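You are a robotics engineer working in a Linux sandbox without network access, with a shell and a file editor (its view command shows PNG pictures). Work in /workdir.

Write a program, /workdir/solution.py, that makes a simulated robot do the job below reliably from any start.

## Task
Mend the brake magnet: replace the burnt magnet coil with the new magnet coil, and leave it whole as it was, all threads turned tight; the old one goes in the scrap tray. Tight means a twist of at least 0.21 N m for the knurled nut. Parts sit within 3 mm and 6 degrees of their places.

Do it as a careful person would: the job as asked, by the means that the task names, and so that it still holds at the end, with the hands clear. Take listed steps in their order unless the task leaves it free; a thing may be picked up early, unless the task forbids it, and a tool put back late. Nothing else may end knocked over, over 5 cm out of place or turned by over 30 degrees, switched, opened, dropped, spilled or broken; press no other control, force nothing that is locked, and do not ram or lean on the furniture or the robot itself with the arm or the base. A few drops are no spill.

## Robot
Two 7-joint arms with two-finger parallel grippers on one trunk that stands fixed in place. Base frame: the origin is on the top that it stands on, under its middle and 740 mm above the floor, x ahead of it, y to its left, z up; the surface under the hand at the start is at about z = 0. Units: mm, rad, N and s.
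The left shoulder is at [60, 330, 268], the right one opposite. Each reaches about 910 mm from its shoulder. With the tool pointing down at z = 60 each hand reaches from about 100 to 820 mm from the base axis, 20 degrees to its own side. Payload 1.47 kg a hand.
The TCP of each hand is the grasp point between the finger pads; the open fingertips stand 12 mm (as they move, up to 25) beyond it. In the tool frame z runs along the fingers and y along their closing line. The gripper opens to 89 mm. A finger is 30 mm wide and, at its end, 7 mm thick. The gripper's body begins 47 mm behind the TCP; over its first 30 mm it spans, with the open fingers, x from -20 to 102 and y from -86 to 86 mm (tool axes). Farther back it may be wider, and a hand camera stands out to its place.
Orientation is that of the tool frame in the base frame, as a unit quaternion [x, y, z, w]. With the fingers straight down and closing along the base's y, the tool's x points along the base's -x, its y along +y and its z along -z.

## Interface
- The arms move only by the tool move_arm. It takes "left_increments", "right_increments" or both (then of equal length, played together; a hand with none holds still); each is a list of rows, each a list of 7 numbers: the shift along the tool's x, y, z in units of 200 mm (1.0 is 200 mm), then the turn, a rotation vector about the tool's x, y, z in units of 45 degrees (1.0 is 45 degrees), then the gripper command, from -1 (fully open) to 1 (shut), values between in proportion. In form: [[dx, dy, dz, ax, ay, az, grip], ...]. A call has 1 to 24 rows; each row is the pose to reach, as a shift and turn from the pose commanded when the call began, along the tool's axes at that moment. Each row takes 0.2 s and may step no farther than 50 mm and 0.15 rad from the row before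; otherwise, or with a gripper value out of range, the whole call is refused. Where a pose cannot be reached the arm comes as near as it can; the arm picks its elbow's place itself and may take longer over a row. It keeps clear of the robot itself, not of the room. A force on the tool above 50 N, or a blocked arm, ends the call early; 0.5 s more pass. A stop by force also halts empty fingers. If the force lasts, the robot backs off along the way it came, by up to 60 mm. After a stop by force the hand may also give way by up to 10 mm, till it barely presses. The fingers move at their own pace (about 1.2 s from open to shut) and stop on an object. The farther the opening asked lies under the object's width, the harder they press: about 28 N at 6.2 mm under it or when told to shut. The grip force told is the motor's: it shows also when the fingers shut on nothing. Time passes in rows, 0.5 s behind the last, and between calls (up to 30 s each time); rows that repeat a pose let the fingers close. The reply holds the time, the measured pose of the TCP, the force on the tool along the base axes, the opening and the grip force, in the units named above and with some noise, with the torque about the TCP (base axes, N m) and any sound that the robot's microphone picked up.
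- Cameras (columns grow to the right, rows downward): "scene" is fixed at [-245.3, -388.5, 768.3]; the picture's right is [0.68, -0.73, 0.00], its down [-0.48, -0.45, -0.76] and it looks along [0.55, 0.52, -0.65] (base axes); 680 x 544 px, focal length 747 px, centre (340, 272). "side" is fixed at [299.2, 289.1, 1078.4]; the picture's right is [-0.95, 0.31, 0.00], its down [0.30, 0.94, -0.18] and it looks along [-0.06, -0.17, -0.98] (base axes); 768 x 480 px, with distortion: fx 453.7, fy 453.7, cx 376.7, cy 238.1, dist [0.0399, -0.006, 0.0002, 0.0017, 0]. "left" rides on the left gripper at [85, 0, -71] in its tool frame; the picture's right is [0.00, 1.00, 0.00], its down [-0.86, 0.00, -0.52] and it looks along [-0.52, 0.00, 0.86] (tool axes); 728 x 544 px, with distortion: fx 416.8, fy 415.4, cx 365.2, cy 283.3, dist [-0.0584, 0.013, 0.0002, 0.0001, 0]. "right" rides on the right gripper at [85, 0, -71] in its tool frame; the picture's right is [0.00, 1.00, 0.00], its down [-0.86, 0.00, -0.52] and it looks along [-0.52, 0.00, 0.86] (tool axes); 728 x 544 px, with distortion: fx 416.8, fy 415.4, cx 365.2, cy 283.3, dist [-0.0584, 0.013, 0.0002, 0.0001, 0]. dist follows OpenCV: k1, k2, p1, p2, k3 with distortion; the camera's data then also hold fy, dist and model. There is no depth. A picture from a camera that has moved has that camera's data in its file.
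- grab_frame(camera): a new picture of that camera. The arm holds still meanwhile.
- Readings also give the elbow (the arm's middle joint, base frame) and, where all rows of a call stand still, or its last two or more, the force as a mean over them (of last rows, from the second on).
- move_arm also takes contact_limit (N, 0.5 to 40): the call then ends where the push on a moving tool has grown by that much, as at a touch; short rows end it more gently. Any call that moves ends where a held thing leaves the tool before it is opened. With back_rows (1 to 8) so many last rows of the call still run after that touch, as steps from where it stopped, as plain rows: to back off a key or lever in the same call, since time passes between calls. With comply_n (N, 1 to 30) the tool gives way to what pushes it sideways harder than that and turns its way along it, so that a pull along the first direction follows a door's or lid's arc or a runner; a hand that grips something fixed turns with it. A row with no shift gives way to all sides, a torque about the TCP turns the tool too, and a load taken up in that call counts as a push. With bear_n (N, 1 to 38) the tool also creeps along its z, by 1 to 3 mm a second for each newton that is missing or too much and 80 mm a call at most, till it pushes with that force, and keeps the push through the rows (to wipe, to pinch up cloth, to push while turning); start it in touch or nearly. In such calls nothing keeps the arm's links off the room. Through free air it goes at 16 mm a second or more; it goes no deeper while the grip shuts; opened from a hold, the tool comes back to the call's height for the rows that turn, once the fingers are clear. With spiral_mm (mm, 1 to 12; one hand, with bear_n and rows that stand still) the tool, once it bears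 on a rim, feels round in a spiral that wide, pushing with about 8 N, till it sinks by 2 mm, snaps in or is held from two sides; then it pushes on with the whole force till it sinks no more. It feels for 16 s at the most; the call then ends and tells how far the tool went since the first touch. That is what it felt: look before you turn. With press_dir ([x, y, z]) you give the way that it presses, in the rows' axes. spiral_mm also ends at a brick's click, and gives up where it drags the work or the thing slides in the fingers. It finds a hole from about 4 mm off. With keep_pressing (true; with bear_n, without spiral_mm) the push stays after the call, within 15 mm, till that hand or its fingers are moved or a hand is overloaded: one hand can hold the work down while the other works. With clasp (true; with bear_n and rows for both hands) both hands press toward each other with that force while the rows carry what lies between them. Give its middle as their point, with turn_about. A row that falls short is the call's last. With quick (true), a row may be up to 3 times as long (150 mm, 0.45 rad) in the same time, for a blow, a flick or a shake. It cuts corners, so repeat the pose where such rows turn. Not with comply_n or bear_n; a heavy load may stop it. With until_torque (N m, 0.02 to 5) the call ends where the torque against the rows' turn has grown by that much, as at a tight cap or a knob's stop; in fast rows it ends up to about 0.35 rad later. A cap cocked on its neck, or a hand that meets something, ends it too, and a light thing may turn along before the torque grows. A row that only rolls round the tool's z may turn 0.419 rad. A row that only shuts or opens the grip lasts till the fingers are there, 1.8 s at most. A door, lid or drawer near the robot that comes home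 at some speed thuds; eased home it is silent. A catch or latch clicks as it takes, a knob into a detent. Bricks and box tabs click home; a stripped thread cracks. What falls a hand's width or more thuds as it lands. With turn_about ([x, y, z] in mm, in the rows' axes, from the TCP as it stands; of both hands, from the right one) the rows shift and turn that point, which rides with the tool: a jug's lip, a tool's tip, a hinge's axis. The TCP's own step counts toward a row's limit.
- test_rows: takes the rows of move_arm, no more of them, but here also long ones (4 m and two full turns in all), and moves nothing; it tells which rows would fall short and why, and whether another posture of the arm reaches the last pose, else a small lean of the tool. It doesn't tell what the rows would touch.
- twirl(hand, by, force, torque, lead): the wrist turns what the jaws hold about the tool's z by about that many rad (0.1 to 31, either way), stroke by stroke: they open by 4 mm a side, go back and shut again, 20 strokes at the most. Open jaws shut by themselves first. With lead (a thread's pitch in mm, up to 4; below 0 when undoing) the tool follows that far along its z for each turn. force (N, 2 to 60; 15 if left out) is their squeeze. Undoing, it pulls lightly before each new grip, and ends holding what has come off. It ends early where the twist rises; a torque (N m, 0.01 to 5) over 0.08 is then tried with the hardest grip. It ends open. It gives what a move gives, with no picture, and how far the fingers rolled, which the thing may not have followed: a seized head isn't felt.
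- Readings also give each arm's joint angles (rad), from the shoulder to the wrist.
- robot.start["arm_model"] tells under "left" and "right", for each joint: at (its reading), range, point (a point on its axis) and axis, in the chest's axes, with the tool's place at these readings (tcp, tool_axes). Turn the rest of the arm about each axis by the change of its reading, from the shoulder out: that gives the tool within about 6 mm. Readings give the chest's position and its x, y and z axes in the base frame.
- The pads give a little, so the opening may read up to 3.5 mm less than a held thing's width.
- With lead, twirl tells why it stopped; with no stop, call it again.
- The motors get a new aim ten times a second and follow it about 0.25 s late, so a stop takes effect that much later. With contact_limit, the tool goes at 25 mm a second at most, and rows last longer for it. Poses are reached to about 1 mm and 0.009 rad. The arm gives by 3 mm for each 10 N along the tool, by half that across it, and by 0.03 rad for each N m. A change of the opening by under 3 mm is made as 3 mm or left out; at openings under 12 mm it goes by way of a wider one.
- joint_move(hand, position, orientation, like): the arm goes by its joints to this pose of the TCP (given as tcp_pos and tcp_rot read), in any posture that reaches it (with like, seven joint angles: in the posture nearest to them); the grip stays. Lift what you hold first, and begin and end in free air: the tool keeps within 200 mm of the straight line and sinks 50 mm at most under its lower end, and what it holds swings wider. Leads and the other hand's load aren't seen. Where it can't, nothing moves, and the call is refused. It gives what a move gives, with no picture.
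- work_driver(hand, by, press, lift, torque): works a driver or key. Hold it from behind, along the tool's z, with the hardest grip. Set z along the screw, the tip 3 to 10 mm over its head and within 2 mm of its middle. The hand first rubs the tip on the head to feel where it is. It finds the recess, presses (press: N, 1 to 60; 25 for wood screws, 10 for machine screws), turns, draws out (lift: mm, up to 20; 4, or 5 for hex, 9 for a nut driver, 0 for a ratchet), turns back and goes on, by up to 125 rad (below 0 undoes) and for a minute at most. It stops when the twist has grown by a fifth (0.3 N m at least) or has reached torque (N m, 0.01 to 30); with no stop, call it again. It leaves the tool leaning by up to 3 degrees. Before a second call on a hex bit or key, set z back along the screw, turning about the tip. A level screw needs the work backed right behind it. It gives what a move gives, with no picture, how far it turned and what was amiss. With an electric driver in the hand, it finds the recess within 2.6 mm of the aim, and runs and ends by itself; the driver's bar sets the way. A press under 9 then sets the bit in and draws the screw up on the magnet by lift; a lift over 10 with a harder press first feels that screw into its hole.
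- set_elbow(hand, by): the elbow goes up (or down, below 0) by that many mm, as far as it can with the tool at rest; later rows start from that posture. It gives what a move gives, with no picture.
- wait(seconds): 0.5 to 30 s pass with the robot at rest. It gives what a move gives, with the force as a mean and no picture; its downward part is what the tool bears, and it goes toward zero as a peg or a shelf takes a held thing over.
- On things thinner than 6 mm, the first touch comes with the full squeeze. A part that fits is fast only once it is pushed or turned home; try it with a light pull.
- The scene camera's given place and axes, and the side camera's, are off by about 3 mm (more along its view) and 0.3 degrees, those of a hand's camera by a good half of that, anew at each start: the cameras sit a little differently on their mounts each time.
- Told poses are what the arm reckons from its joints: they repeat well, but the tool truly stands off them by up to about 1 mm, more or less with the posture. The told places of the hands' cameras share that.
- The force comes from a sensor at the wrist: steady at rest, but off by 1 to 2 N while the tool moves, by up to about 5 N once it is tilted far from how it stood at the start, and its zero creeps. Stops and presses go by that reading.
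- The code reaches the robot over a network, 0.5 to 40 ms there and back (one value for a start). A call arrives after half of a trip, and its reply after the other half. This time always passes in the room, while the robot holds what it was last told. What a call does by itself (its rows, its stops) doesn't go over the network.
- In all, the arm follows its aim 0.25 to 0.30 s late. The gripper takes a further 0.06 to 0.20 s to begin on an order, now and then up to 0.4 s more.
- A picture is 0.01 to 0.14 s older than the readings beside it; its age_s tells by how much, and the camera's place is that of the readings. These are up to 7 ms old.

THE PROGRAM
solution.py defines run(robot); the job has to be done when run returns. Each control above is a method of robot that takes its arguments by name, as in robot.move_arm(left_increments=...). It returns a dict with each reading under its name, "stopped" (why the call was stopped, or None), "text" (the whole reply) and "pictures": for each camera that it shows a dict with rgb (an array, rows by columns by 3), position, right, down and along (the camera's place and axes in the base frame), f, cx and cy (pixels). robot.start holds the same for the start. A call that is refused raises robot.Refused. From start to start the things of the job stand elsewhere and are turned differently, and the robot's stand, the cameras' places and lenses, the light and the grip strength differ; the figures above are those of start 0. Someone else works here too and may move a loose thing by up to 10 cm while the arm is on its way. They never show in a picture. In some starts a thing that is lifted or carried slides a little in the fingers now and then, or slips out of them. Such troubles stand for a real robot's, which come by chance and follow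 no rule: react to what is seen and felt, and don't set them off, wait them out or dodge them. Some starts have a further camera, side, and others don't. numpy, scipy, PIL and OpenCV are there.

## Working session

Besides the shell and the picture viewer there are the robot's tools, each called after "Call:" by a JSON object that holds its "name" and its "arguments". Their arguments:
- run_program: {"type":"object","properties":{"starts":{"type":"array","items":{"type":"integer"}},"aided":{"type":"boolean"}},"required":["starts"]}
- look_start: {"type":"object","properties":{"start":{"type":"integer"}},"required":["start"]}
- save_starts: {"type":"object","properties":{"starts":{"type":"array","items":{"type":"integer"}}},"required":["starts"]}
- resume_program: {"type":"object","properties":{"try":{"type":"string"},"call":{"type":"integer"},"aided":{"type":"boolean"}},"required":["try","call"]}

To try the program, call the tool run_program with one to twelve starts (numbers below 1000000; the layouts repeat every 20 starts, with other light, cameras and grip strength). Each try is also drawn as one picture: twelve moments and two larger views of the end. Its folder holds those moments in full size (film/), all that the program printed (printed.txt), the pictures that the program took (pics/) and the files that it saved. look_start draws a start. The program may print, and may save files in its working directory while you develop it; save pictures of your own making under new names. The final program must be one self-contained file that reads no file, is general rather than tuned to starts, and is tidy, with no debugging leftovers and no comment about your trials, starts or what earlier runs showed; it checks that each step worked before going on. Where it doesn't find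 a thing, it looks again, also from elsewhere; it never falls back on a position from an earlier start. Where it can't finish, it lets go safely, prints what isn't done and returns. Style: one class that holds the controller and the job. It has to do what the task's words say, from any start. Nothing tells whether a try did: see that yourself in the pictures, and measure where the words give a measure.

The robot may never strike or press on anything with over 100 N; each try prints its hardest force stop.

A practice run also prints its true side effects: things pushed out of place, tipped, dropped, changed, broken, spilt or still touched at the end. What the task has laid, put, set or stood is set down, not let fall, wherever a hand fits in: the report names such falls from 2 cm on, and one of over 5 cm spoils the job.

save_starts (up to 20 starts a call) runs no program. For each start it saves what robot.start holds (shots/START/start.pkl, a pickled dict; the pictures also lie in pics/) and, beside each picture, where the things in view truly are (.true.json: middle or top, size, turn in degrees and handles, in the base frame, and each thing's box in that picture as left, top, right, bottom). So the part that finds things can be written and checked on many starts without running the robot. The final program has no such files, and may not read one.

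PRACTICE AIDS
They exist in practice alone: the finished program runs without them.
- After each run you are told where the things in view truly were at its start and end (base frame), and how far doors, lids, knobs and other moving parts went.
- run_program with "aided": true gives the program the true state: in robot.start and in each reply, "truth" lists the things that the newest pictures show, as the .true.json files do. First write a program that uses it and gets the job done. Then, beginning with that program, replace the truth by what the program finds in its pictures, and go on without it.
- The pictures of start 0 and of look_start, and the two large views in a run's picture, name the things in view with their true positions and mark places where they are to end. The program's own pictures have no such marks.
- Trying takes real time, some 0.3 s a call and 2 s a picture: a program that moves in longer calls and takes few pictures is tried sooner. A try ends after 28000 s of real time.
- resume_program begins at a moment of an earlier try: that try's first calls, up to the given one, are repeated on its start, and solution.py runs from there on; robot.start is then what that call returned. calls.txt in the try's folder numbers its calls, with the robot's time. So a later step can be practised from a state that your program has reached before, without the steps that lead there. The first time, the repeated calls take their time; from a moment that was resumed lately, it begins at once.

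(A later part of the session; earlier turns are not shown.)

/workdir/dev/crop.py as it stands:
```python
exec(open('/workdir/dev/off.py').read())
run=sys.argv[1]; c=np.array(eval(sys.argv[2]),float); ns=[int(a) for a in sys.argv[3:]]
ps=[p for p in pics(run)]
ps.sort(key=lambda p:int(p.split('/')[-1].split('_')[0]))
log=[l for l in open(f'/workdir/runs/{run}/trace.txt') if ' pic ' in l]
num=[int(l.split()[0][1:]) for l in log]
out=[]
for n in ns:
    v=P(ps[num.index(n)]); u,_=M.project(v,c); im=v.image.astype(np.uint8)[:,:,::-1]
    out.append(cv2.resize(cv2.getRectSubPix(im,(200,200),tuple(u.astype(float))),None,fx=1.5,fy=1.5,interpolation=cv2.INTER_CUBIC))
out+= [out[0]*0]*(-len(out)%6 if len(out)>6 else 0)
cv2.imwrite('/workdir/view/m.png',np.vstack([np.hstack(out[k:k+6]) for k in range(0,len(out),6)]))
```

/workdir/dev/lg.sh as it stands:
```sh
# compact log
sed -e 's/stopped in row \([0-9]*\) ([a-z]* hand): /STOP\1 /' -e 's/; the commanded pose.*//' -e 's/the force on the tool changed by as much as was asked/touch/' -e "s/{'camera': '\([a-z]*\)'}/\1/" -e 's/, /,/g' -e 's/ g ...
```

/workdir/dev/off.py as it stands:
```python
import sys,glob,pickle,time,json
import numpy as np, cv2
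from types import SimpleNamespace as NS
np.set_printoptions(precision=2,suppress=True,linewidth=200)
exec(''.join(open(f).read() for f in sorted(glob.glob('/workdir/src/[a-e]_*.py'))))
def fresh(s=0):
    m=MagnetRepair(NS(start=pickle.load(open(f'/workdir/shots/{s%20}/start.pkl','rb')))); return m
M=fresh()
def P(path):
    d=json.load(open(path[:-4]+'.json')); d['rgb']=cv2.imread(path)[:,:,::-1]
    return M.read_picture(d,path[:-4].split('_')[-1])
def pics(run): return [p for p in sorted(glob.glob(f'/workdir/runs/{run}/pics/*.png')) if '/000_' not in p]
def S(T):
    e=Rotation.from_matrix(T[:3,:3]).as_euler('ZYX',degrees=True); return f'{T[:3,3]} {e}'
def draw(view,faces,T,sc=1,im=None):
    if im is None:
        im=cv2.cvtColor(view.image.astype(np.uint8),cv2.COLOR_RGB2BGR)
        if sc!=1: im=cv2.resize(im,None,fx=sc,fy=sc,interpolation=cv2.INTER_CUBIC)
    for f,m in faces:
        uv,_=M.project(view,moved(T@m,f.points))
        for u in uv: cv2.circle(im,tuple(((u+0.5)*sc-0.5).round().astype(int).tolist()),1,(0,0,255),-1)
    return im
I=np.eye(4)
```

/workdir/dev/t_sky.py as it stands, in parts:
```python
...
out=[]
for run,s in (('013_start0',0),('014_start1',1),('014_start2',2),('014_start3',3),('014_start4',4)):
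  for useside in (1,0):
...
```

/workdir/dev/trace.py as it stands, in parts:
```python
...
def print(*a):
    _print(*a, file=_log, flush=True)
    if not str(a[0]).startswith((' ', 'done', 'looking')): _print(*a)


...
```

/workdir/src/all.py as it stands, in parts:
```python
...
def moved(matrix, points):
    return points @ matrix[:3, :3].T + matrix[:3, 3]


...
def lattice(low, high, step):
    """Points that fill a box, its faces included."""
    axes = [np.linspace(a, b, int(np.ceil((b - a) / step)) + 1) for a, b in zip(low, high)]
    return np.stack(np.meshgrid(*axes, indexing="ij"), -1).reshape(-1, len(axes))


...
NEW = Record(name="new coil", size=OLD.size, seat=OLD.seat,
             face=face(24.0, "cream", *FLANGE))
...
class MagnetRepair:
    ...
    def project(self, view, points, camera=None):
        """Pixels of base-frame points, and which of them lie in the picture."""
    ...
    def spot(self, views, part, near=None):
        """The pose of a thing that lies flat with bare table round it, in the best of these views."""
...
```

```bash
cd /workdir && cat dev/trace.py; sh dev/lg.sh runs/017_start12 170 | grep -v test_rows | sed -n '110,230p'
```

```text
_log = open('trace.txt', 'w'); _print = print
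def print(*a):
    _print(*a, file=_log, flush=True)
    if not str(a[0]).startswith((' ', 'done', 'looking')): _print(*a)


class _Trace:
    def __init__(s, r):
        s.r = r; s.start = r.start; s.Refused = r.Refused; s.n = 0; s.m = None
        np.set_printoptions(precision=2, suppress=True, linewidth=250)
    def __getattr__(s, name):
        import sys
        def f(**k):
            fr = sys._getframe(1); st = []
            while fr and len(st) < 4:
                if fr.f_code.co_name[0] != '<' and fr.f_code.co_name not in ('play', 'attempt', 'run', 'follow'): st.append(fr.f_code.co_name)
                if fr.f_code.co_name == 'attempt': break
                fr = fr.f_back
            st = '<'.join(st); s.n += 1
            try: r = getattr(s.r, name)(**k)
            except s.Refused as e:
                print(f"  .{s.n} REFUSED {name} {st} {e}"); raise
            h = k.get('hand') or ('left' if 'left_increments' in k else 'right')
            if name in ('move_arm', 'joint_move'):
                R = Rotation.from_quat(r[h + '_tcp_rot']).as_matrix()
                extra = [l for l in r['text'].split('\n') if not l.startswith(('time_s', 'left_', 'right_', 'chest', 'left joints allow', 'right joints allow', 'stops so far', 'truth'))]
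                print(f"  .{s.n} {r['time_s']:.0f}s {h[0]} {st} n{len(k.get(h + '_increments', ''))} p={r[h + '_tcp_pos']} yaw={angle_of(R[:, 1]) + 90:.1f} t={tilt_of(R):.0f} F={r[h + '_contact_force']} Tz={r[h + '_wrist_torque'][2]} w={r[h + '_width']} q3={r[h + '_joint angles'][2]:.1f}", *[e[:170] for e in extra])
            elif name == 'test_rows':
                if 'short' in r['text']: print(f"  .{s.n} test {st} {r['text'][r['text'].find('('):][:120]}")
            else:
                print(f"  .{s.n} pic {k['camera']} {st}")
                for t in r.get('truth') or []:
                    m = s.m
                    if 'centre' in t and m.load and t['name'] == m.load.part.name.replace('new', 'magnet').replace('burnt', 'burnt magnet'):
                        print('   TRUE held', moved(inv(m.tcp()), np.array(t['centre'])), t['tilt'])
                    elif 'centre' in t and 'look_round' in st and m.where.get(t['name'].replace('burnt magnet', 'burnt').replace('magnet', 'new'), 0) is None:
                        print('   TRUE', {a: b for a, b in t.items() if a not in ('box', 'size')})
            return r
        return f


def _make(robot, cls=MagnetRepair):
    t = _Trace(robot); t.m = cls(t); return t.m


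def run(robot):
    import time
    t = time.time(); m = _make(robot)
    try: m.run()
    finally:
        print(' magnet', None if m.magnet is None else twist_of(m.magnet), 'cam', m.camera_error['right'] * np.repeat([1, 57.3], 3), 'real', time.time() - t)
  .105 206s r slide<let_go<set_down<park n6 p=[378.5,18.1,170.1] yaw=90.5 t=1 F=[-0.2,-0.1,0.2] Tz=0.01 w=47.5 q3=0.4
done: take the keeper bar off
   grip right [ 0.    0.   16.5   3.14  0.    0.  ] 57.0 True 0.0
  .107 208s r jaws<approach<pick<scrap_old_coil n1 p=[378.8,18.1,169.9] yaw=90.5 t=1 F=[0.0,-0.1,0.2] Tz=0.01 w=70.7 q3=0.4
  .108 209s r travel<approach<pick<scrap_old_coil n6 p=[195.7,149.9,170.3] yaw=89.8 t=0 F=[-0.3,0.1,0.5] Tz=0.02 w=70.7 q3=0.6
  .109 214s r slide<pick<scrap_old_coil n16 p=[195.4,149.4,74.3] yaw=89.9 t=0 F=[-0.1,-0.4,0.2] Tz=0.01 w=70.7 q3=0.5
  .110 pic right picture<see_in_hand<learn_bias<pick
   in hand burnt coil [-0.34 -0.38  0.61 -0.04  0.28 -0.04] 0.57
  .111 216s r jaws<pick<scrap_old_coil n1 p=[195.4,149.3,74.6] yaw=89.8 t=0 F=[0.1,-0.4,0.0] Tz=0.0 w=56.7 q3=0.5
  .112 218s r slide<pick<scrap_old_coil n7 p=[195.6,149.4,170.3] yaw=89.8 t=0 F=[-0.2,0.0,-3.7] Tz=0.01 w=56.7 q3=0.6
  .114 221s r travel<look_from<look_at<find_tray n11 p=[191.0,-134.7,184.8] yaw=74.2 t=0 F=[-0.3,0.3,-3.6] Tz=0.0 w=56.7 q3=0.3
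  .115 pic right picture<look_from<look_at<find_tray
   TRUE held [ 0.69 -0.1  16.8 ] 0
  .117 226s r travel<set_down<park<scrap_old_coil n19 p=[350.7,-120.6,96.8] yaw=90.0 t=0 F=[-0.2,0.0,-3.1] Tz=0.0 w=56.7 q3=0.0
  .118 pic right picture<see_in_hand<regauge<set_down
   TRUE held [ 0.55  0.25 16.8 ] 0
   in hand burnt coil [-0.16  0.32  0.36 -0.09 -0.82  0.15] 0.72
   held [ 0.09  0.32 16.96] [ 0.01 -0.   -1.  ]
  .119 228s r travel<set_down<park<scrap_old_coil n1 p=[349.9,-120.7,96.7] yaw=89.8 t=1 F=[-0.1,-0.2,-3.3] Tz=0.01 w=56.7 q3=0.0
  .120 230s r slide<lower<set_down<park n9 p=[349.6,-120.7,55.0] yaw=90.5 t=1 F=[-0.4,-0.3,-3.6] Tz=0.01 w=56.7 q3=0.0
  .121 232s r slide<lower<set_down<park n13 p=[349.3,-120.5,41.1] yaw=90.5 t=1 F=[-0.7,-0.1,-2.2] Tz=-0.01 w=56.7 q3=0.0 STOP9 touch
  .122 234s r jaws<let_go<set_down<park n1 p=[349.7,-120.1,41.2] yaw=90.4 t=1 F=[0.0,-0.1,0.2] Tz=0.02 w=70.7 q3=0.0
  .123 235s r slide<let_go<set_down<park n6 p=[349.5,-122.3,170.2] yaw=90.4 t=1 F=[0.0,-0.1,0.2] Tz=0.01 w=70.7 q3=0.0
  .124 238s r slide<rise_to<swing_to<use n10 p=[349.6,-121.5,364.6] yaw=90.4 t=1 F=[0.1,0.0,0.0] Tz=0.01 w=70.7 q3=0.0
  .125 241s r swing_to<use<choose_grip<approach n0 p=[189.8,-687.4,375.4] yaw=-70.0 t=0 F=[-0.2,-0.2,0.2] Tz=0.01 w=70.7 q3=0.0
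  .126 244s l swing_to<use<choose_grip<approach n0 p=[328.8,61.3,374.7] yaw=-45.0 t=0 F=[-0.3,0.0,0.1] Tz=-0.01 w=88.8 q3=0.7
   grip left [-0.   -0.   16.5   0.    3.14  0.  ] 57.0 False 0.6825
  .128 245s l jaws<approach<pick<scrap_old_coil n1 p=[328.7,61.3,374.7] yaw=-44.9 t=0 F=[-0.2,0.1,0.0] Tz=-0.02 w=70.7 q3=0.7
  .129 248s l travel<approach<pick<scrap_old_coil n9 p=[349.9,-120.4,170.2] yaw=269.9 t=0 F=[-0.1,0.2,0.3] Tz=0.01 w=70.7 q3=0.9
  .130 pic left picture<approach<pick<scrap_old_coil
  .131 249s l travel<approach<pick<scrap_old_coil n1 p=[349.9,-120.1,170.2] yaw=269.9 t=0 F=[-0.3,-0.3,0.1] Tz=0.0 w=70.7 q3=0.9
  .132 255s l slide<pick<scrap_old_coil n22 p=[349.6,-119.7,41.0] yaw=269.9 t=0 F=[0.0,0.0,0.3] Tz=0.0 w=70.7 q3=0.7
  .133 256s l jaws<pick<scrap_old_coil n1 p=[349.2,-119.7,41.2] yaw=269.8 t=0 F=[-2.1,1.7,1.2] Tz=0.0 w=57.2 q3=0.7
  .134 259s l slide<pick<scrap_old_coil n10 p=[349.8,-119.2,170.1] yaw=-89.7 t=0 F=[-0.3,0.1,-3.4] Tz=0.0 w=57.2 q3=0.9
  .136 262s l travel<look_from<look_at<find_tray n10 p=[209.3,-65.9,184.9] yaw=255.5 t=0 F=[-0.1,0.0,-3.2] Tz=-0.01 w=56.7 q3=1.1
  .137 pic left picture<look_from<look_at<find_tray
   TRUE held [-0.13 -0.64 19.9 ] 0
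  .139 267s l travel<set_down<park<scrap_old_coil n18 p=[339.6,-121.0,96.3] yaw=-89.8 t=0 F=[-0.3,-0.3,-3.7] Tz=-0.01 w=56.7 q3=0.9
  .140 pic left picture<see_in_hand<regauge<set_down
   TRUE held [-1.06 -0.4  20.3 ] 0
   in hand burnt coil [-2.17 -0.77  5.43 -0.03 -0.91  0.11] 0.82
   held [-2.44 -0.77 22.63] [ 0.02 -0.   -1.  ]
  .141 268s l travel<set_down<park<scrap_old_coil n1 p=[339.6,-121.8,102.0] yaw=-89.8 t=1 F=[-0.1,0.6,-3.6] Tz=-0.01 w=56.7 q3=0.9
  .142 271s l slide<lower<set_down<park n9 p=[339.2,-121.6,60.4] yaw=-89.8 t=1 F=[-0.4,-0.1,-3.4] Tz=-0.01 w=56.7 q3=0.8
  .143 273s l slide<lower<set_down<park n14 p=[338.8,-122.0,45.2] yaw=-89.8 t=1 F=[-0.2,0.0,-2.6] Tz=-0.01 w=56.7 q3=0.8 STOP11 touch
  .144 274s l jaws<let_go<set_down<park n1 p=[338.9,-122.1,45.2] yaw=-89.8 t=1 F=[-0.2,0.0,0.1] Tz=0.0 w=70.7 q3=0.8
  .145 276s l slide<let_go<set_down<park n5 p=[338.9,-120.2,170.1] yaw=-89.8 t=1 F=[-0.2,0.3,-0.1] Tz=-0.01 w=70.7 q3=1.0
trying again: the burnt coil did not get into the tray
  .146 277s l jaws<stand_clear n1 p=[338.9,-120.2,170.1] yaw=-89.8 t=1 F=[-0.1,0.3,0.0] Tz=-0.01 w=84.8 q3=1.0
  .147 280s l slide<rise_to<swing_to<use n10 p=[339.8,-119.3,365.1] yaw=-89.8 t=1 F=[-0.3,0.3,-0.1] Tz=0.0 w=84.8 q3=1.0
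  .148 283s l swing_to<use<choose_grip<approach n0 p=[189.9,686.8,374.8] yaw=69.9 t=0 F=[0.3,-0.1,0.1] Tz=-0.01 w=84.8 q3=-0.9
  .149 286s r swing_to<use<choose_grip<approach n0 p=[328.4,-60.7,374.9] yaw=45.2 t=0 F=[-0.2,0.0,0.0] Tz=0.01 w=70.7 q3=0.1
   grip right [ 0.    0.   16.5   3.14  0.    0.  ] 57.0 True 0.23625000000000002
  .151 287s r jaws<approach<pick<scrap_old_coil n1 p=[328.7,-61.0,374.8] yaw=45.0 t=0 F=[-0.1,0.0,-0.1] Tz=0.01 w=70.7 q3=0.1
  .152 289s r travel<approach<pick<scrap_old_coil n9 p=[340.5,-120.0,170.1] yaw=89.8 t=0 F=[-0.1,0.2,0.4] Tz=0.01 w=70.7 q3=-0.1
  .153 pic right picture<approach<pick<scrap_old_coil
  .154 290s r travel<approach<pick<scrap_old_coil n1 p=[341.1,-123.2,169.8] yaw=89.8 t=0 F=[0.2,0.0,0.2] Tz=0.01 w=70.7 q3=-0.1
  .155 296s r slide<pick<scrap_old_coil n22 p=[341.3,-122.9,40.6] yaw=89.8 t=0 F=[0.0,0.5,0.3] Tz=0.01 w=70.7 q3=-0.1
  .156 297s r jaws<pick<scrap_old_coil n1 p=[340.1,-123.2,40.3] yaw=89.8 t=0 F=[-3.2,-0.8,2.0] Tz=0.04 w=56.7 q3=-0.1
  .157 300s r slide<pick<scrap_old_coil n10 p=[340.6,-123.3,169.9] yaw=89.8 t=0 F=[-0.2,-0.5,-3.5] Tz=0.01 w=56.7 q3=-0.2
  .159 302s r travel<look_from<look_at<find_tray n9 p=[213.2,-133.2,184.6] yaw=112.2 t=0 F=[0.5,-0.3,-3.1] Tz=0.01 w=56.7 q3=-0.0
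  .160 pic right picture<look_from<look_at<find_tray
   TRUE held [ 0.22 -0.12 15.6 ] 0
  .162 308s r travel<set_down<park<scrap_old_coil n18 p=[350.6,-120.1,95.2] yaw=90.0 t=0 F=[-0.5,-0.2,-3.0] Tz=0.01 w=56.7 q3=-0.1
  .163 pic right picture<see_in_hand<regauge<set_down
   TRUE held [ 1.05 -0.6  16.2 ] 0
   in hand burnt coil [ 0.14  0.88  0.18 -0.07 -1.25  0.1 ] 0.75
   held [-0.05  0.88 16.49] [ 0.02 -0.   -1.  ]
  .164 309s r travel<set_down<park<scrap_old_coil n1 p=[350.1,-120.1,95.4] yaw=90.0 t=1 F=[-0.1,0.0,-3.1] Tz=0.02 w=56.7 q3=-0.2
  .165 311s r slide<lower<set_down<park n9 p=[349.3,-120.2,54.2] yaw=90.2 t=1 F=[0.1,-0.1,-3.4] Tz=0.01 w=56.7 q3=-0.2
  .166 314s r slide<lower<set_down<park n13 p=[349.1,-120.7,40.9] yaw=90.0 t=1 F=[-0.6,-0.2,-2.8] Tz=0.02 w=56.7 q3=-0.2 STOP9 touch
  .167 315s r jaws<let_go<set_down<park n1 p=[349.5,-119.7,40.7] yaw=90.0 t=1 F=[-0.3,-0.3,0.0] Tz=0.02 w=70.7 q3=-0.2
  .168 316s r slide<let_go<set_down<park n6 p=[349.2,-123.4,169.8] yaw=90.0 t=1 F=[0.1,0.0,-0.3] Tz=0.02 w=70.7 q3=-0.1
  .169 319s r slide<rise_to<swing_to<use n10 p=[348.6,-123.6,365.4] yaw=90.0 t=1 F=[-0.3,-0.2,0.0] Tz=0.01 w=70.7 q3=-0.1
  .170 322s r swing_to<use<choose_grip<approach n0 p=[189.4,-687.8,374.9] yaw=-70.0 t=0 F=[-0.4,-0.7,0.0] Tz=0.0 w=70.7 q3=0.0
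  .171 325s l swing_to<use<choose_grip<approach n0 p=[328.7,61.1,374.6] yaw=-45.0 t=0 F=[0.1,0.4,0.1] Tz=-0.01 w=84.8 q3=0.7
   grip left [-0.   -0.   16.5   0.    3.14  0.  ] 57.0 False 0.6825
  .173 326s l jaws<approach<pick<scrap_old_coil n1 p=[328.6,61.1,374.7] yaw=-45.0 t=0 F=[0.2,0.5,0.0] Tz=0.0 w=70.7 q3=0.7
  .174 329s l travel<approach<pick<scrap_old_coil n9 p=[350.1,-120.7,170.2] yaw=-89.8 t=0 F=[0.1,0.2,-0.2] Tz=0.0 w=70.7 q3=0.9
  .175 pic left picture<approach<pick<scrap_old_coil
  .176 330s l travel<approach<pick<scrap_old_coil n1 p=[350.2,-118.8,170.2] yaw=269.7 t=0 F=[-0.2,-0.1,-0.1] Tz=0.0 w=70.7 q3=0.9
  .177 336s l slide<pick<scrap_old_coil n22 p=[350.4,-119.5,40.8] yaw=269.4 t=0 F=[0.1,0.0,0.1] Tz=0.0 w=70.7 q3=0.7
  .178 338s l jaws<pick<scrap_old_coil n1 p=[349.5,-119.4,41.0] yaw=269.4 t=0 F=[-2.4,1.3,1.2] Tz=-0.01 w=56.7 q3=0.7
  .179 340s l slide<pick<scrap_old_coil n10 p=[350.4,-119.3,170.3] yaw=269.4 t=0 F=[0.2,0.1,-3.7] Tz=0.0 w=56.7 q3=0.9
  .181 342s l travel<look_from<look_at<find_tray n10 p=[238.3,-79.0,225.5] yaw=258.2 t=0 F=[0.0,0.1,-0.1] Tz=-0.01 w=27.3 q3=1.1 STOP7 the held thing left the tool
trying again: the burnt coil slipped out of the fingers
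  .182 344s l jaws<stand_clear n1 p=[238.2,-79.2,225.5] yaw=258.1 t=0 F=[-0.2,-0.1,0.0] Tz=-0.01 w=41.3 q3=1.1
looking for the burnt coil
  .183 346s l jaws<look_round<search<locate n1 p=[238.2,-79.1,225.4] yaw=258.2 t=0 F=[-0.3,0.1,-0.1] Tz=0.0 w=88.8 q3=1.1
  .185 349s l travel<look_from<look_round<search n15 p=[181.7,-37.6,229.6] yaw=143.5 t=0 F=[0.0,0.0,0.0] Tz=0.0 w=88.8 q3=0.7
  .186 pic left picture<look_from<look_round<search
   TRUE {'name': 'burnt magnet coil','centre': [351.0,-103.0,24.0],'yaw': -87.0,'tilt': 180,'foot_top_z': [0.0,48.0]}
  .188 351s l travel<look_from<look_round<search n8 p=[175.1,-106.9,229.9] yaw=203.4 t=0 F=[0.2,-0.1,0.1] Tz=-0.01 w=88.8 q3=1.0
  .189 pic left picture<look_from<look_round<search
   TRUE {'name': 'burnt magnet coil','centre': [351.0,-103.0,24.0],'yaw': -87.0,'tilt': 180,'foot_top_z': [0.0,48.0]}
  .191 354s l travel<look_from<look_round<search n8 p=[229.9,-148.7,229.9] yaw=263.5 t=0 F=[0.1,-0.5,-0.6] Tz=0.0 w=88.8 q3=0.9
  .192 pic left picture<look_from<look_round<search
   TRUE {'name': 'burnt magnet coil','centre': [351.0,-103.0,24.0],'yaw': -87.0,'tilt': 180,'foot_top_z': [0.0,48.0]}
  .194 356s l travel<look_from<look_round<search n10 p=[294.6,-120.5,229.8] yaw=-36.4 t=0 F=[0.2,0.4,-0.3] Tz=-0.01 w=88.8 q3=0.8
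  .195 pic left picture<look_from<look_round<search
   TRUE {'name': 'burnt magnet coil','centre': [351.0,-103.0,24.0],'yaw': -87.0,'tilt': 180,'foot_top_z': [0.0,48.0]}
  .197 359s l travel<look_from<look_round<search n10 p=[302.5,-51.1,230.0] yaw=23.5 t=0 F=[-0.4,0.0,-0.1] Tz=0.0 w=88.8 q3=0.7
  .198 pic left picture<look_from<look_round<search
   TRUE {'name': 'burnt magnet coil','centre': [351.0,-103.0,24.0],'yaw': -87.0,'tilt': 180,'foot_top_z': [0.0,48.0]}
  .200 361s l travel<look_from<look_round<search n8 p=[246.3,-9.2,229.4] yaw=83.5 t=0 F=[-0.3,0.0,-0.3] Tz=0.0 w=88.8 q3=0.8
  .201 pic left picture<look_from<look_round<search
   TRUE {'name': 'burnt magnet coil','centre': [351.0,-103.0,24.0],'yaw': -87.0,'tilt': 180,'foot_top_z': [0.0,48.0]}
   candidate [ 349.9  -102.46   23.74    0.01   -0.01    1.61] [ 0.01 -0.01  1.  ] 0.7475419280906335
   candidate [ 349.9  -102.46   23.74    0.01   -0.01    1.61] [ 0.01 -0.01  1.  ] 0.7475379410709377
   candidate [ 349.91 -102.46   23.74    0.01   -0.01    1.61] [ 0.   -0.01  1.  ] 0.7490574828286396
   candidate [ 345.52 -101.59   29.47    0.18    0.2     1.56] [0.24 0.01 0.97] 0.0
   candidate [ 347.35 -114.49   42.98   -0.44    0.75    1.51] [0.17 0.68 0.71] 0.0
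   candidate [ 348.22 -100.29   31.96   -0.17   -0.49   -3.01] [0.09 0.32 0.94] 0.0
   candidate [ 349.9  -102.47   23.74    0.01   -0.01    1.61] [ 0.01 -0.01  1.  ] 0.7489236086279144
   candidate [ 347.3  -116.55   28.44   -0.47    0.67    1.53] [0.11 0.67 0.74] 0.0
   candidate [ 349.9  -102.46   23.74    0.01   -0.01    1.61] [ 0.01 -0.01  1.  ] 0.7519180438742923
   candidate [ 349.9  -102.46   23.74    0.01   -0.01    1.61] [ 0.01 -0.01  1.  ] 0.7489696100130839
   candidate [ 349.9  -102.47   23.74    0.01   -0.01    1.61] [ 0.01 -0.01  1.  ] 0.7489236086279144
   candidate [ 349.9  -102.46   23.74    0.01   -0.01    1.61] [ 0.01 -0.01  1.  ] 0.7489696100130839
   candidate [ 349.9  -102.46   23.74    0.01   -0.01    1.61] [ 0.01 -0.01  1.  ] 0.7505213455354356
   candidate [ 354.54 -102.9    20.11    0.22   -0.27   -1.57] [-0.31  0.04  0.95] 0.328845204930857
```

```bash
cd /workdir && python3 dev/crop.py 017_start12 '(351,-103,48)' 130 153 175 186 189 192 195 198 201 && python3 -c "
import cv2;im=cv2.imread('view/m.png');print(im.shape)"
```

```text
(600, 1800, 3)
```

View /workdir/view/m.png

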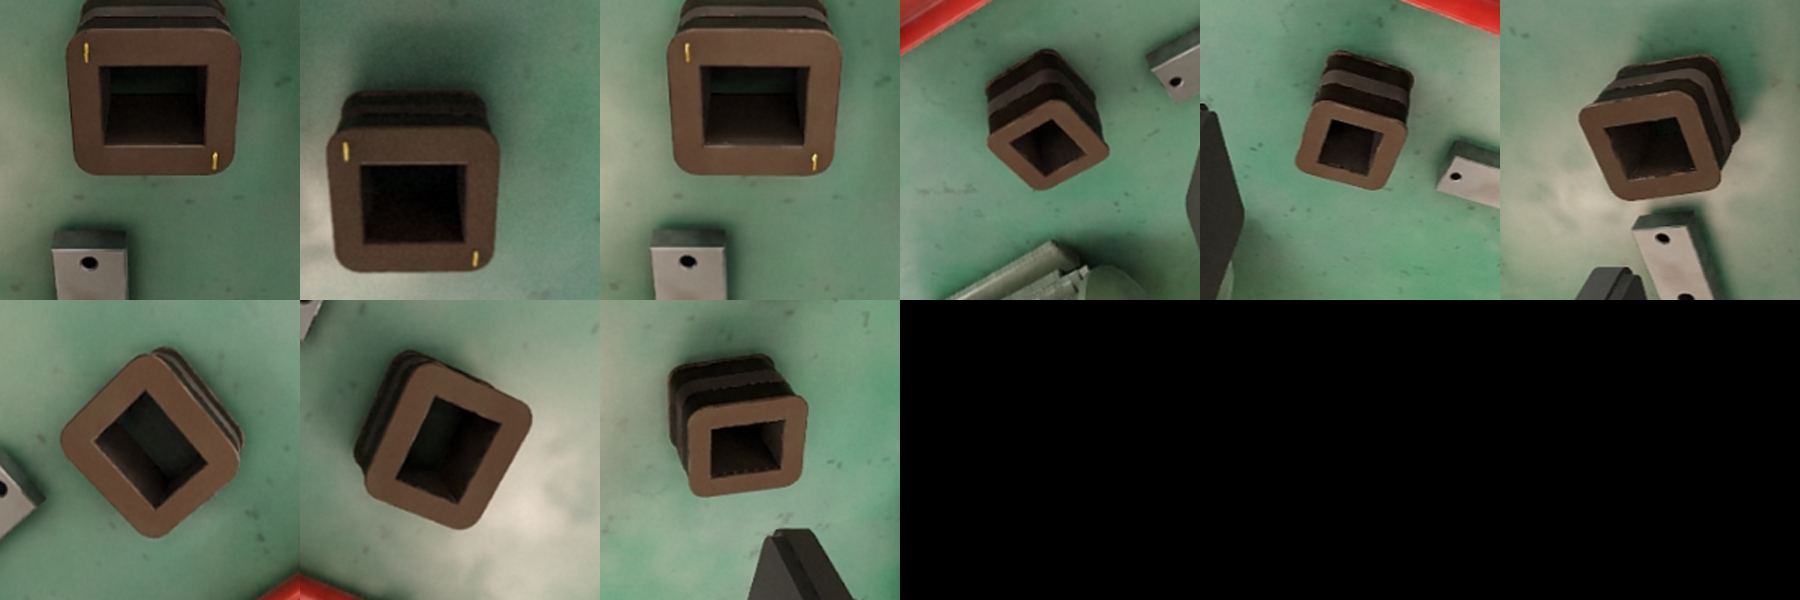

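```bash
cd /workdir && grep -n "pic " runs/014_start1/trace.txt runs/014_start1/printed.txt 2>/dev/null | head -40; ls runs/014_start1 runs/014_start1/pics | head -80; cat shots/1/pics/*right.true.json 2>/dev/null | head -50; ls shots/1 shots/1/pics
```

```text
runs/014_start1:
calls.txt
film
film.png
pics
printed.txt
solution.py

runs/014_start1/pics:
000_left.json
000_left.png
000_right.json
000_right.png
000_scene.json
000_scene.png
000_side.json
000_side.png
007_right.json
007_right.png
010_right.json
010_right.png
014_right.json
014_right.png
017_right.json
017_right.png
021_right.json
021_right.png
022_scene.json
022_scene.png
023_side.json
023_side.png
027_right.json
027_right.png
030_right.json
030_right.png
033_right.json
033_right.png
035_right.json
035_right.png
037_right.json
037_right.png
095_right.json
095_right.png
112_right.json
112_right.png
130_right.json
130_right.png
133_right.json
133_right.png
148_right.json
148_right.png
157_right.json
157_right.png
167_right.json
167_right.png
175_right.json
175_right.png
181_right.json
181_right.png
185_right.json
185_right.png
193_right.json
193_right.png
202_right.json
202_right.png
207_right.json
207_right.png
218_right.json
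218_right.png
222_right.json
222_right.png
230_right.json
230_right.png
244_right.json
244_right.png
288_right.json
288_right.png
{"time_s": 0.0, "things": [{"name": "magnet coil", "centre": [178.0, 240.0, 24.0], "size": [54.0, 57.0, 48.0], "yaw": -163.0, "tilt": 0, "foot_top_z": [0.0, 48.0]}, {"name": "keeper bar", "centre": [245.0, 0.0, 94.0], "size": [112.0, 34.0, 16.0], "yaw": -90.0, "tilt": 0, "foot_top_z": [86.0, 102.0], "box": [490, -9, 675, 12]}, {"name": "knurled nut", "centre": [245.0, 0.0, 109.0], "size": [29.0, 29.0, 14.0], "yaw": -90.0, "tilt": 0, "foot_top_z": [102.0, 116.0], "box": [571, -7, 615, 5]}, {"name": "burnt magnet coil", "centre": [245.0, 0.0, 58.0], "size": [54.0, 57.0, 48.0], "yaw": -90.0, "tilt": 0, "foot_top_z": [34.0, 82.0], "box": [510, 7, 612, 32]}, {"name": "scrap tray", "top": [250.0, -250.0, 4.0], "size": [144.0, 114.0], "yaw": -90.0}, {"name": "leaflet", "centre": [573.0, 201.0, 133.0], "size": [420.0, 193.0, 265.0], "yaw": -106.0, "tilt": 0, "foot_top_z": [0.0, 265.0], "box": [452, 198, 754, 572]}, {"name": "scrap tray", "centre": [250.0, -250.0, 15.0], "size": [150.0, 120.0, 30.0], "yaw": -90.0, "tilt": 0, "foot_top_z": [0.0, 30.0], "box": [120, -10, 323, 81]}, {"name": "brake motor", "centre": [598.0, -370.0, 82.0], "size": [253.0, 137.0, 163.0], "yaw": -82.0, "tilt": 0, "foot_top_z": [0.0, 163.0], "box": [6, 284, 268, 464]}]}shots/1:
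pics
start.pkl

shots/1/pics:
000_left.json
000_left.png
000_left.true.json
000_right.json
000_right.png
000_right.true.json
000_scene.json
000_scene.png
000_scene.true.json
000_side.json
000_side.png
000_side.true.json
```

```bash
cd /workdir && sh dev/lg.sh runs/017_start2 170 | grep -v "test \|candidate" | awk 'NR>105' | grep -n "TRUE {\|trying\|looking\|STOP\|found\|grip \|look_round" | cut -c1-200 | awk '!s[substr($0,index($0,":")+1)]++' | head -100
```

```text
1:  .102 206s r slide<lower<set_down<park n14 p=[390.8,-139.0,27.5] yaw=90.4 t=0 F=[0.2,-0.2,-3.9] Tz=0.02 w=34.1 q3=-1.9 STOP10 touch
5:   grip right [ 0.    0.   16.5   3.14  0.    0.  ] 57.0 True 0.0
24:  .121 239s r slide<lower<set_down<park n13 p=[343.7,-268.8,50.9] yaw=179.9 t=7 F=[-0.2,-0.4,-2.9] Tz=-0.01 w=56.9 q3=-1.5 STOP9 touch
30:   grip left [ 0.    0.   16.5   3.14  0.    0.  ] 57.0 False 2.33625
43:looking for the scrap tray
70:   found [[   0.     -0.      1.  ]
79:  .169 311s l slide<lower<set_down<park n13 p=[289.3,191.1,46.7] yaw=269.9 t=3 F=[-0.2,-0.3,-3.5] Tz=0.0 w=56.9 q3=-0.4 STOP10 touch
82:trying again: the burnt coil did not get into the tray
87:   grip right [-0.   -0.   16.5   0.    3.14  0.  ] 57.0 True 0.49874999999999997
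106:  .193 356s r slide<lower<set_down<park n13 p=[340.2,-270.2,41.9] yaw=180.2 t=2 F=[0.0,-0.1,-3.5] Tz=-0.01 w=57.1 q3=-1.4 STOP8 touch
112:   grip left [-0.   -0.   16.5   0.    3.14  0.  ] 57.0 False 1.26
161:  .241 428s l slide<lower<set_down<park n14 p=[289.5,190.7,49.8] yaw=269.8 t=3 F=[0.2,-0.3,-3.0] Tz=-0.01 w=56.9 q3=-0.2 STOP10 touch
169:   grip right [ 0.    0.   16.5   3.14  0.    0.  ] 57.0 True 0.49874999999999997
189:  .266 474s r slide<lower<set_down<park n13 p=[340.5,-269.2,41.4] yaw=180.3 t=2 F=[-0.3,-0.1,-2.5] Tz=0.0 w=56.9 q3=-1.4 STOP9 touch
195:   grip left [ 0.    0.   16.5   3.14  0.    0.  ] 57.0 False 1.26
244:  .314 544s l slide<lower<set_down<park n13 p=[290.0,189.4,53.7] yaw=270.0 t=1 F=[0.4,-0.3,-2.9] Tz=-0.02 w=56.9 q3=-0.2 STOP8 touch
245:  .315 546s l slide<lower<set_down<park n8 p=[289.8,189.5,53.7] yaw=270.0 t=1 F=[0.1,-0.3,-2.6] Tz=-0.03 w=56.9 q3=-0.2 STOP2 touch
261:  .331 576s r travel<look_from<look_at<find_tray n17 p=[273.6,-87.6,178.8] yaw=77.2 t=0 F=[0.0,0.0,0.1] Tz=-0.02 w=12.5 q3=0.1 heard: thud STOP11 the held thing left the 
262:trying again: the burnt coil slipped out of the fingers
264:looking for the burnt coil
265:  .333 579s r jaws<look_round<search<locate n1 p=[273.6,-87.5,178.8] yaw=77.2 t=0 F=[0.1,0.0,0.1] Tz=-0.02 w=88.8 q3=0.1
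266:  .335 583s r travel<look_from<look_round<search n16 p=[207.8,-109.7,229.8] yaw=198.6 t=0 F=[0.2,-0.1,0.1] Tz=-0.02 w=88.8 q3=-0.2
267:  .336 pic right picture<look_from<look_round<search
268:   TRUE {'name': 'burnt magnet coil','centre': [284.0,-43.0,24.0],'yaw': 78.0,'tilt': 0,'foot_top_z': [0.0,48.0]}
269:  .338 585s r travel<look_from<look_round<search n8 p=[220.8,-41.3,230.3] yaw=138.6 t=0 F=[0.0,-0.1,0.1] Tz=-0.01 w=88.8 q3=0.0
270:  .339 pic right picture<look_from<look_round<search
272:  .341 587s r travel<look_from<look_round<search n8 p=[287.5,-19.0,230.0] yaw=78.6 t=0 F=[0.1,-0.2,0.0] Tz=-0.01 w=88.8 q3=0.1
273:  .342 pic right picture<look_from<look_round<search
275:  .344 590s r travel<look_from<look_round<search n10 p=[339.9,-65.4,230.1] yaw=18.6 t=0 F=[0.0,-0.1,-0.2] Tz=-0.02 w=88.8 q3=0.1
276:  .345 pic right picture<look_from<look_round<search
278:  .347 593s r travel<look_from<look_round<search n10 p=[325.9,-133.9,229.6] yaw=-41.4 t=0 F=[0.2,0.2,-0.2] Tz=-0.02 w=88.8 q3=0.2
279:  .348 pic right picture<look_from<look_round<search
281:  .350 595s r travel<look_from<look_round<search n8 p=[259.3,-156.6,230.3] yaw=258.6 t=0 F=[0.2,0.0,0.1] Tz=-0.02 w=88.8 q3=0.4
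282:  .351 pic right picture<look_from<look_round<search
284:   found [[  0.     0.     1.  ]
286:   grip right [ 0.    0.   16.5   3.14  0.    0.  ] 57.0 True 2.462014393660801
306:  .370 659s r slide<lower<set_down<park n13 p=[340.0,-268.4,41.5] yaw=179.9 t=2 F=[-0.3,0.5,-2.9] Tz=0.0 w=56.9 q3=-1.5 STOP9 touch
322:  .387 692s l travel<look_from<look_at<find_tray n9 p=[263.1,-226.7,216.3] yaw=172.4 t=0 F=[0.8,-0.5,0.3] Tz=-0.03 w=0.0 q3=1.0 heard: thud STOP6 the held thing left the 
326:  .389 695s l jaws<look_round<search<locate n1 p=[263.7,-226.8,215.9] yaw=172.5 t=0 F=[0.9,-0.5,0.1] Tz=-0.03 w=88.8 q3=1.0
327:  .392 697s l travel<look_from<look_round<search n5 p=[247.7,-214.0,299.8] yaw=140.1 t=0 F=[0.7,-0.8,0.5] Tz=-0.02 w=88.8 q3=1.2
328:  .393 pic left picture<look_from<look_round<search
329:   TRUE {'name': 'burnt magnet coil','centre': [304.0,-255.0,24.0],'yaw': 177.0,'tilt': 0,'foot_top_z': [0.0,48.0]}
352:   grip right [ 0.    0.   16.5   3.14  0.    0.  ] 57.0 True 1.8487392327237603e-05
370:  .446 779s r slide<lower<set_down<park n14 p=[339.8,-269.5,41.2] yaw=180.0 t=1 F=[0.1,-0.5,-3.1] Tz=-0.01 w=56.9 q3=-1.2 STOP9 touch
425:  .494 851s l slide<lower<set_down<park n14 p=[289.2,190.9,44.0] yaw=-89.9 t=3 F=[0.2,-0.1,-2.7] Tz=-0.02 w=56.9 q3=-0.3 STOP10 touch
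452:  .518 897s r slide<lower<set_down<park n13 p=[341.0,-268.8,42.1] yaw=179.8 t=1 F=[-0.3,-0.1,-2.8] Tz=0.0 w=56.9 q3=-1.4 STOP9 touch
473:  .539 936s l travel<survey<search<locate n10 p=[251.0,-5.8,340.8] yaw=169.7 t=0 F=[0.0,-0.8,0.0] Tz=-0.03 w=20.4 q3=2.3 heard: thud STOP10 the held thing left the tool
479:  .543 943s l jaws<look_round<search<locate n1 p=[328.6,61.4,374.6] yaw=-44.8 t=0 F=[0.6,-0.5,0.1] Tz=-0.04 w=88.8 q3=0.7
480:  .545 947s l travel<look_from<look_round<search n19 p=[252.4,64.8,229.9] yaw=89.4 t=0 F=[0.6,-0.2,0.3] Tz=-0.03 w=88.8 q3=1.0
481:  .546 pic left picture<look_from<look_round<search
482:   TRUE {'name': 'burnt magnet coil','centre': [332.0,-62.0,24.0],'yaw': -155.0,'tilt': 180,'foot_top_z': [0.0,48.0]}
483:   TRUE {'name': 'scrap tray','centre': [200.0,-200.0,15.0],'yaw': -90.0,'tilt': 0,'foot_top_z': [0.0,30.0]}
484:  .548 950s l travel<look_from<look_round<search n10 p=[312.1,28.5,229.8] yaw=29.4 t=0 F=[0.3,-0.4,0.0] Tz=-0.03 w=88.8 q3=1.1
485:  .549 pic left picture<look_from<look_round<search
488:  .551 952s l travel<look_from<look_round<search n10 p=[310.7,-41.4,230.7] yaw=-30.7 t=0 F=[0.3,-0.3,0.1] Tz=-0.03 w=88.8 q3=1.3
489:  .552 pic left picture<look_from<look_round<search
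492:  .554 955s l travel<look_from<look_round<search n8 p=[250.2,-75.8,230.9] yaw=269.4 t=0 F=[0.7,-0.3,0.0] Tz=-0.05 w=88.8 q3=1.2
493:  .555 pic left picture<look_from<look_round<search
496:  .557 957s l travel<look_from<look_round<search n8 p=[190.7,-40.1,229.8] yaw=209.4 t=0 F=[0.7,-0.2,-0.1] Tz=-0.02 w=88.8 q3=0.9
497:  .558 pic left picture<look_from<look_round<search
500:  .560 960s l travel<look_from<look_round<search n8 p=[190.2,30.2,229.4] yaw=149.7 t=0 F=[0.0,-0.2,0.0] Tz=-0.03 w=88.8 q3=0.5
501:  .561 pic left picture<look_from<look_round<search
509:   grip right [-0.   -0.   16.5   0.    3.14  0.  ] 57.0 True 0.0
557:  .606 1056s r slide<lower<set_down<park n14 p=[341.3,-269.4,43.3] yaw=90.2 t=0 F=[0.0,0.1,-3.3] Tz=-0.01 w=57.1 q3=-1.5 STOP9 touch
563:   grip left [ 0.    0.   16.5   3.14  0.    0.  ] 57.0 False 1.9425000000000001
571:  .620 1084s l slide<pick<scrap_old_coil n10 p=[343.2,-270.5,102.0] yaw=-90.0 t=0 F=[0.4,-0.5,0.2] Tz=-0.03 w=0.0 q3=0.9 STOP5 the held thing left the tool
576:  .623 1088s l jaws<look_round<search<locate n1 p=[343.3,-270.4,170.0] yaw=-90.0 t=0 F=[0.3,-0.6,0.0] Tz=-0.03 w=88.8 q3=0.9
600:   grip right [ 0.    0.   16.5   3.14  0.    0.  ] 57.0 True 3.7537692760502206
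618:  .677 1167s r slide<lower<set_down<park n14 p=[340.8,-269.5,40.4] yaw=134.9 t=0 F=[0.3,-0.1,-3.7] Tz=-0.01 w=57.1 q3=-1.0 STOP10 touch
624:   grip left [ 0.    0.   16.5   3.14  0.    0.  ] 57.0 False 1.2075
639:  .703 1207s l travel<survey<search<locate n10 p=[250.0,0.1,344.8] yaw=170.0 t=0 F=[0.6,-0.4,-0.2] Tz=-0.03 w=18.5 q3=0.8 heard: thud STOP10 the held thing left the tool
643:  .705 1210s l jaws<look_round<search<locate n1 p=[249.9,-0.1,344.3] yaw=169.9 t=0 F=[0.4,-0.3,-0.4] Tz=-0.03 w=88.8 q3=0.8
644:  .707 1211s l travel<look_from<look_round<search n4 p=[190.1,35.4,229.9] yaw=149.8 t=0 F=[0.4,-0.4,-0.3] Tz=-0.03 w=88.8 q3=0.7
645:  .708 pic left picture<look_from<look_round<search
646:   TRUE {'name': 'burnt magnet coil','centre': [367.0,109.0,29.0],'yaw': -151.0,'tilt': 90,'foot_top_z': [0.0,57.0]}
648:  .710 1214s l travel<look_from<look_round<search n8 p=[189.3,-35.2,229.4] yaw=210.0 t=0 F=[0.2,-0.3,-0.2] Tz=-0.04 w=88.8 q3=1.0
649:  .711 pic left picture<look_from<look_round<search
652:  .713 1216s l travel<look_from<look_round<search n8 p=[249.8,-70.4,229.9] yaw=-89.8 t=0 F=[0.4,-0.2,-0.1] Tz=-0.04 w=88.8 q3=1.3
653:  .714 pic left picture<look_from<look_round<search
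656:  .716 1218s l travel<look_from<look_round<search n8 p=[310.5,-34.4,230.5] yaw=-30.3 t=0 F=[0.2,-0.4,0.0] Tz=-0.04 w=88.8 q3=1.3
657:  .717 pic left picture<look_from<look_round<search
660:  .719 1221s l travel<look_from<look_round<search n10 p=[310.3,35.4,230.1] yaw=30.0 t=0 F=[0.1,-0.4,0.1] Tz=-0.03 w=88.8 q3=1.1
661:  .720 pic left picture<look_from<look_round<search
664:  .722 1223s l travel<look_from<look_round<search n8 p=[249.9,70.2,230.0] yaw=90.1 t=0 F=[0.3,-0.2,-0.2] Tz=-0.03 w=88.8 q3=1.0
665:  .723 pic left picture<look_from<look_round<search
668:   found [[  0.48  -0.88  -0.01]
673:   grip right [-6.73 25.11 -0.   -0.27  2.08 -2.08] 48.0 False 10.696711020262974
716:  .767 1320s r slide<lower<set_down<park n14 p=[345.1,-286.2,62.5] yaw=44.6 t=50 F=[-0.7,-0.2,-4.3] Tz=0.05 w=48.0 q3=-0.3 STOP7 touch
717:  .768 1321s r slide<lower<set_down<park n9 p=[345.3,-286.3,62.6] yaw=44.5 t=50 F=[-0.9,-0.2,-4.2] Tz=0.08 w=48.0 q3=-0.3 STOP2 touch
721:  .771 1325s r jaws<look_round<search<locate n1 p=[263.6,-205.4,158.5] yaw=45.1 t=50 F=[-0.8,-0.3,-0.9] Tz=0.08 w=88.8 q3=-0.0
722:  .773 1330s r travel<look_from<look_round<search n20 p=[293.1,-261.6,221.9] yaw=140.6 t=7 F=[0.3,-0.1,0.2] Tz=0.0 w=88.8 q3=-0.8
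723:  .774 1331s r travel<look_from<look_round<search n3 p=[295.5,-270.7,230.0] yaw=155.6 t=0 F=[0.1,-0.2,0.0] Tz=-0.01 w=88.8 q3=-0.8
724:  .775 pic right picture<look_from<look_round<search
725:   TRUE {'name': 'burnt magnet coil','centre': [350.0,-288.0,24.0],'yaw': 66.0,'tilt': 180,'foot_top_z': [0.0,48.0]}
726:  .777 1334s r travel<look_from<look_round<search n12 p=[352.7,-230.2,230.1] yaw=95.6 t=0 F=[0.3,0.0,0.2] Tz=-0.01 w=88.8 q3=-0.9
727:  .778 pic right picture<look_from<look_round<search
729:  .780 1337s r travel<look_from<look_round<search n11 p=[375.9,-288.4,300.0] yaw=35.9 t=0 F=[0.1,-0.1,0.2] Tz=-0.01 w=88.8 q3=-0.8
730:  .781 pic right picture<look_from<look_round<search
732:  .783 1339s r travel<look_from<look_round<search n10 p=[378.4,-308.6,299.7] yaw=-24.3 t=0 F=[0.3,-0.2,0.3] Tz=0.02 w=88.8 q3=-0.6
733:  .784 pic right picture<look_from<look_round<search
```

```bash
cd /workdir && cat > dev/t_tab.py <<'EOF'
exec(open('/workdir/dev/off.py').read())
out=[]
for run in ['013_start0','014_start1','014_start2','014_start3']:
    M=fresh()
    for p in pics(run):
        if 'right' not in p: continue
        v=P(p)
        if v.told[2,3]>330: continue
        w=M.spot([v],NEW,v.told[:2,3]+v.told[:2,2]*(v.told[2,3]-40)/-v.told[2,2])
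        if w is None: continue
        g=lattice((-32,-32,24),(32,32,24),0.25).reshape(257,257,3)
        px,_=M.project(v,moved(w,g))
        im=cv2.remap(v.image,px.astype(np.float32),None,cv2.INTER_CUBIC).clip(0,255).astype(np.uint8)[:,:,::-1].copy()
        cv2.putText(im,run[-1]+' '+p[-13:-10]+' %d'%v.told[2,3],(5,15),0,0.5,(0,0,255))
        out.append(im); print(p,S(w))
out+= [out[0]*0]*(-len(out)%6)
cv2.imwrite('/workdir/view/m.png',np.vstack([np.hstack(out[k:k+6]) for k in range(0,len(out),6)]))
EOF
python3 dev/t_tab.py
```

```text
/workdir/runs/013_start0/pics/029_right.png [332.93  75.57  24.  ] [144.38  -0.    -0.  ]
/workdir/runs/013_start0/pics/035_right.png [333.24  75.58  24.  ] [144.14  -0.    -0.  ]
/workdir/runs/013_start0/pics/097_right.png [333.59  76.58  24.  ] [144.19  -0.    -0.  ]
/workdir/runs/013_start0/pics/145_right.png [332.81  74.6   24.  ] [144.31   0.    -0.  ]
/workdir/runs/013_start0/pics/160_right.png [332.74  73.76  24.  ] [144.72   0.    -0.  ]
/workdir/runs/014_start1/pics/148_right.png [178.81 239.04  24.  ] [17.29 -0.   -0.  ]
/workdir/runs/014_start1/pics/167_right.png [218.65 160.8   24.  ] [ 0.24  0.   -0.  ]
/workdir/runs/014_start2/pics/183_right.png [183.6  195.18  24.  ] [171.08   0.    -0.  ]
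/workdir/runs/014_start3/pics/027_right.png [159.5  170.23  24.  ] [28.36  0.   -0.  ]
/workdir/runs/014_start3/pics/033_right.png [159.33 169.54  24.  ] [28.16  0.   -0.  ]
/workdir/runs/014_start3/pics/163_right.png [159.8  168.98  24.  ] [28.32  0.    0.  ]
/workdir/runs/014_start3/pics/183_right.png [138.92  90.71  24.  ] [45.33  0.   -0.  ]
```

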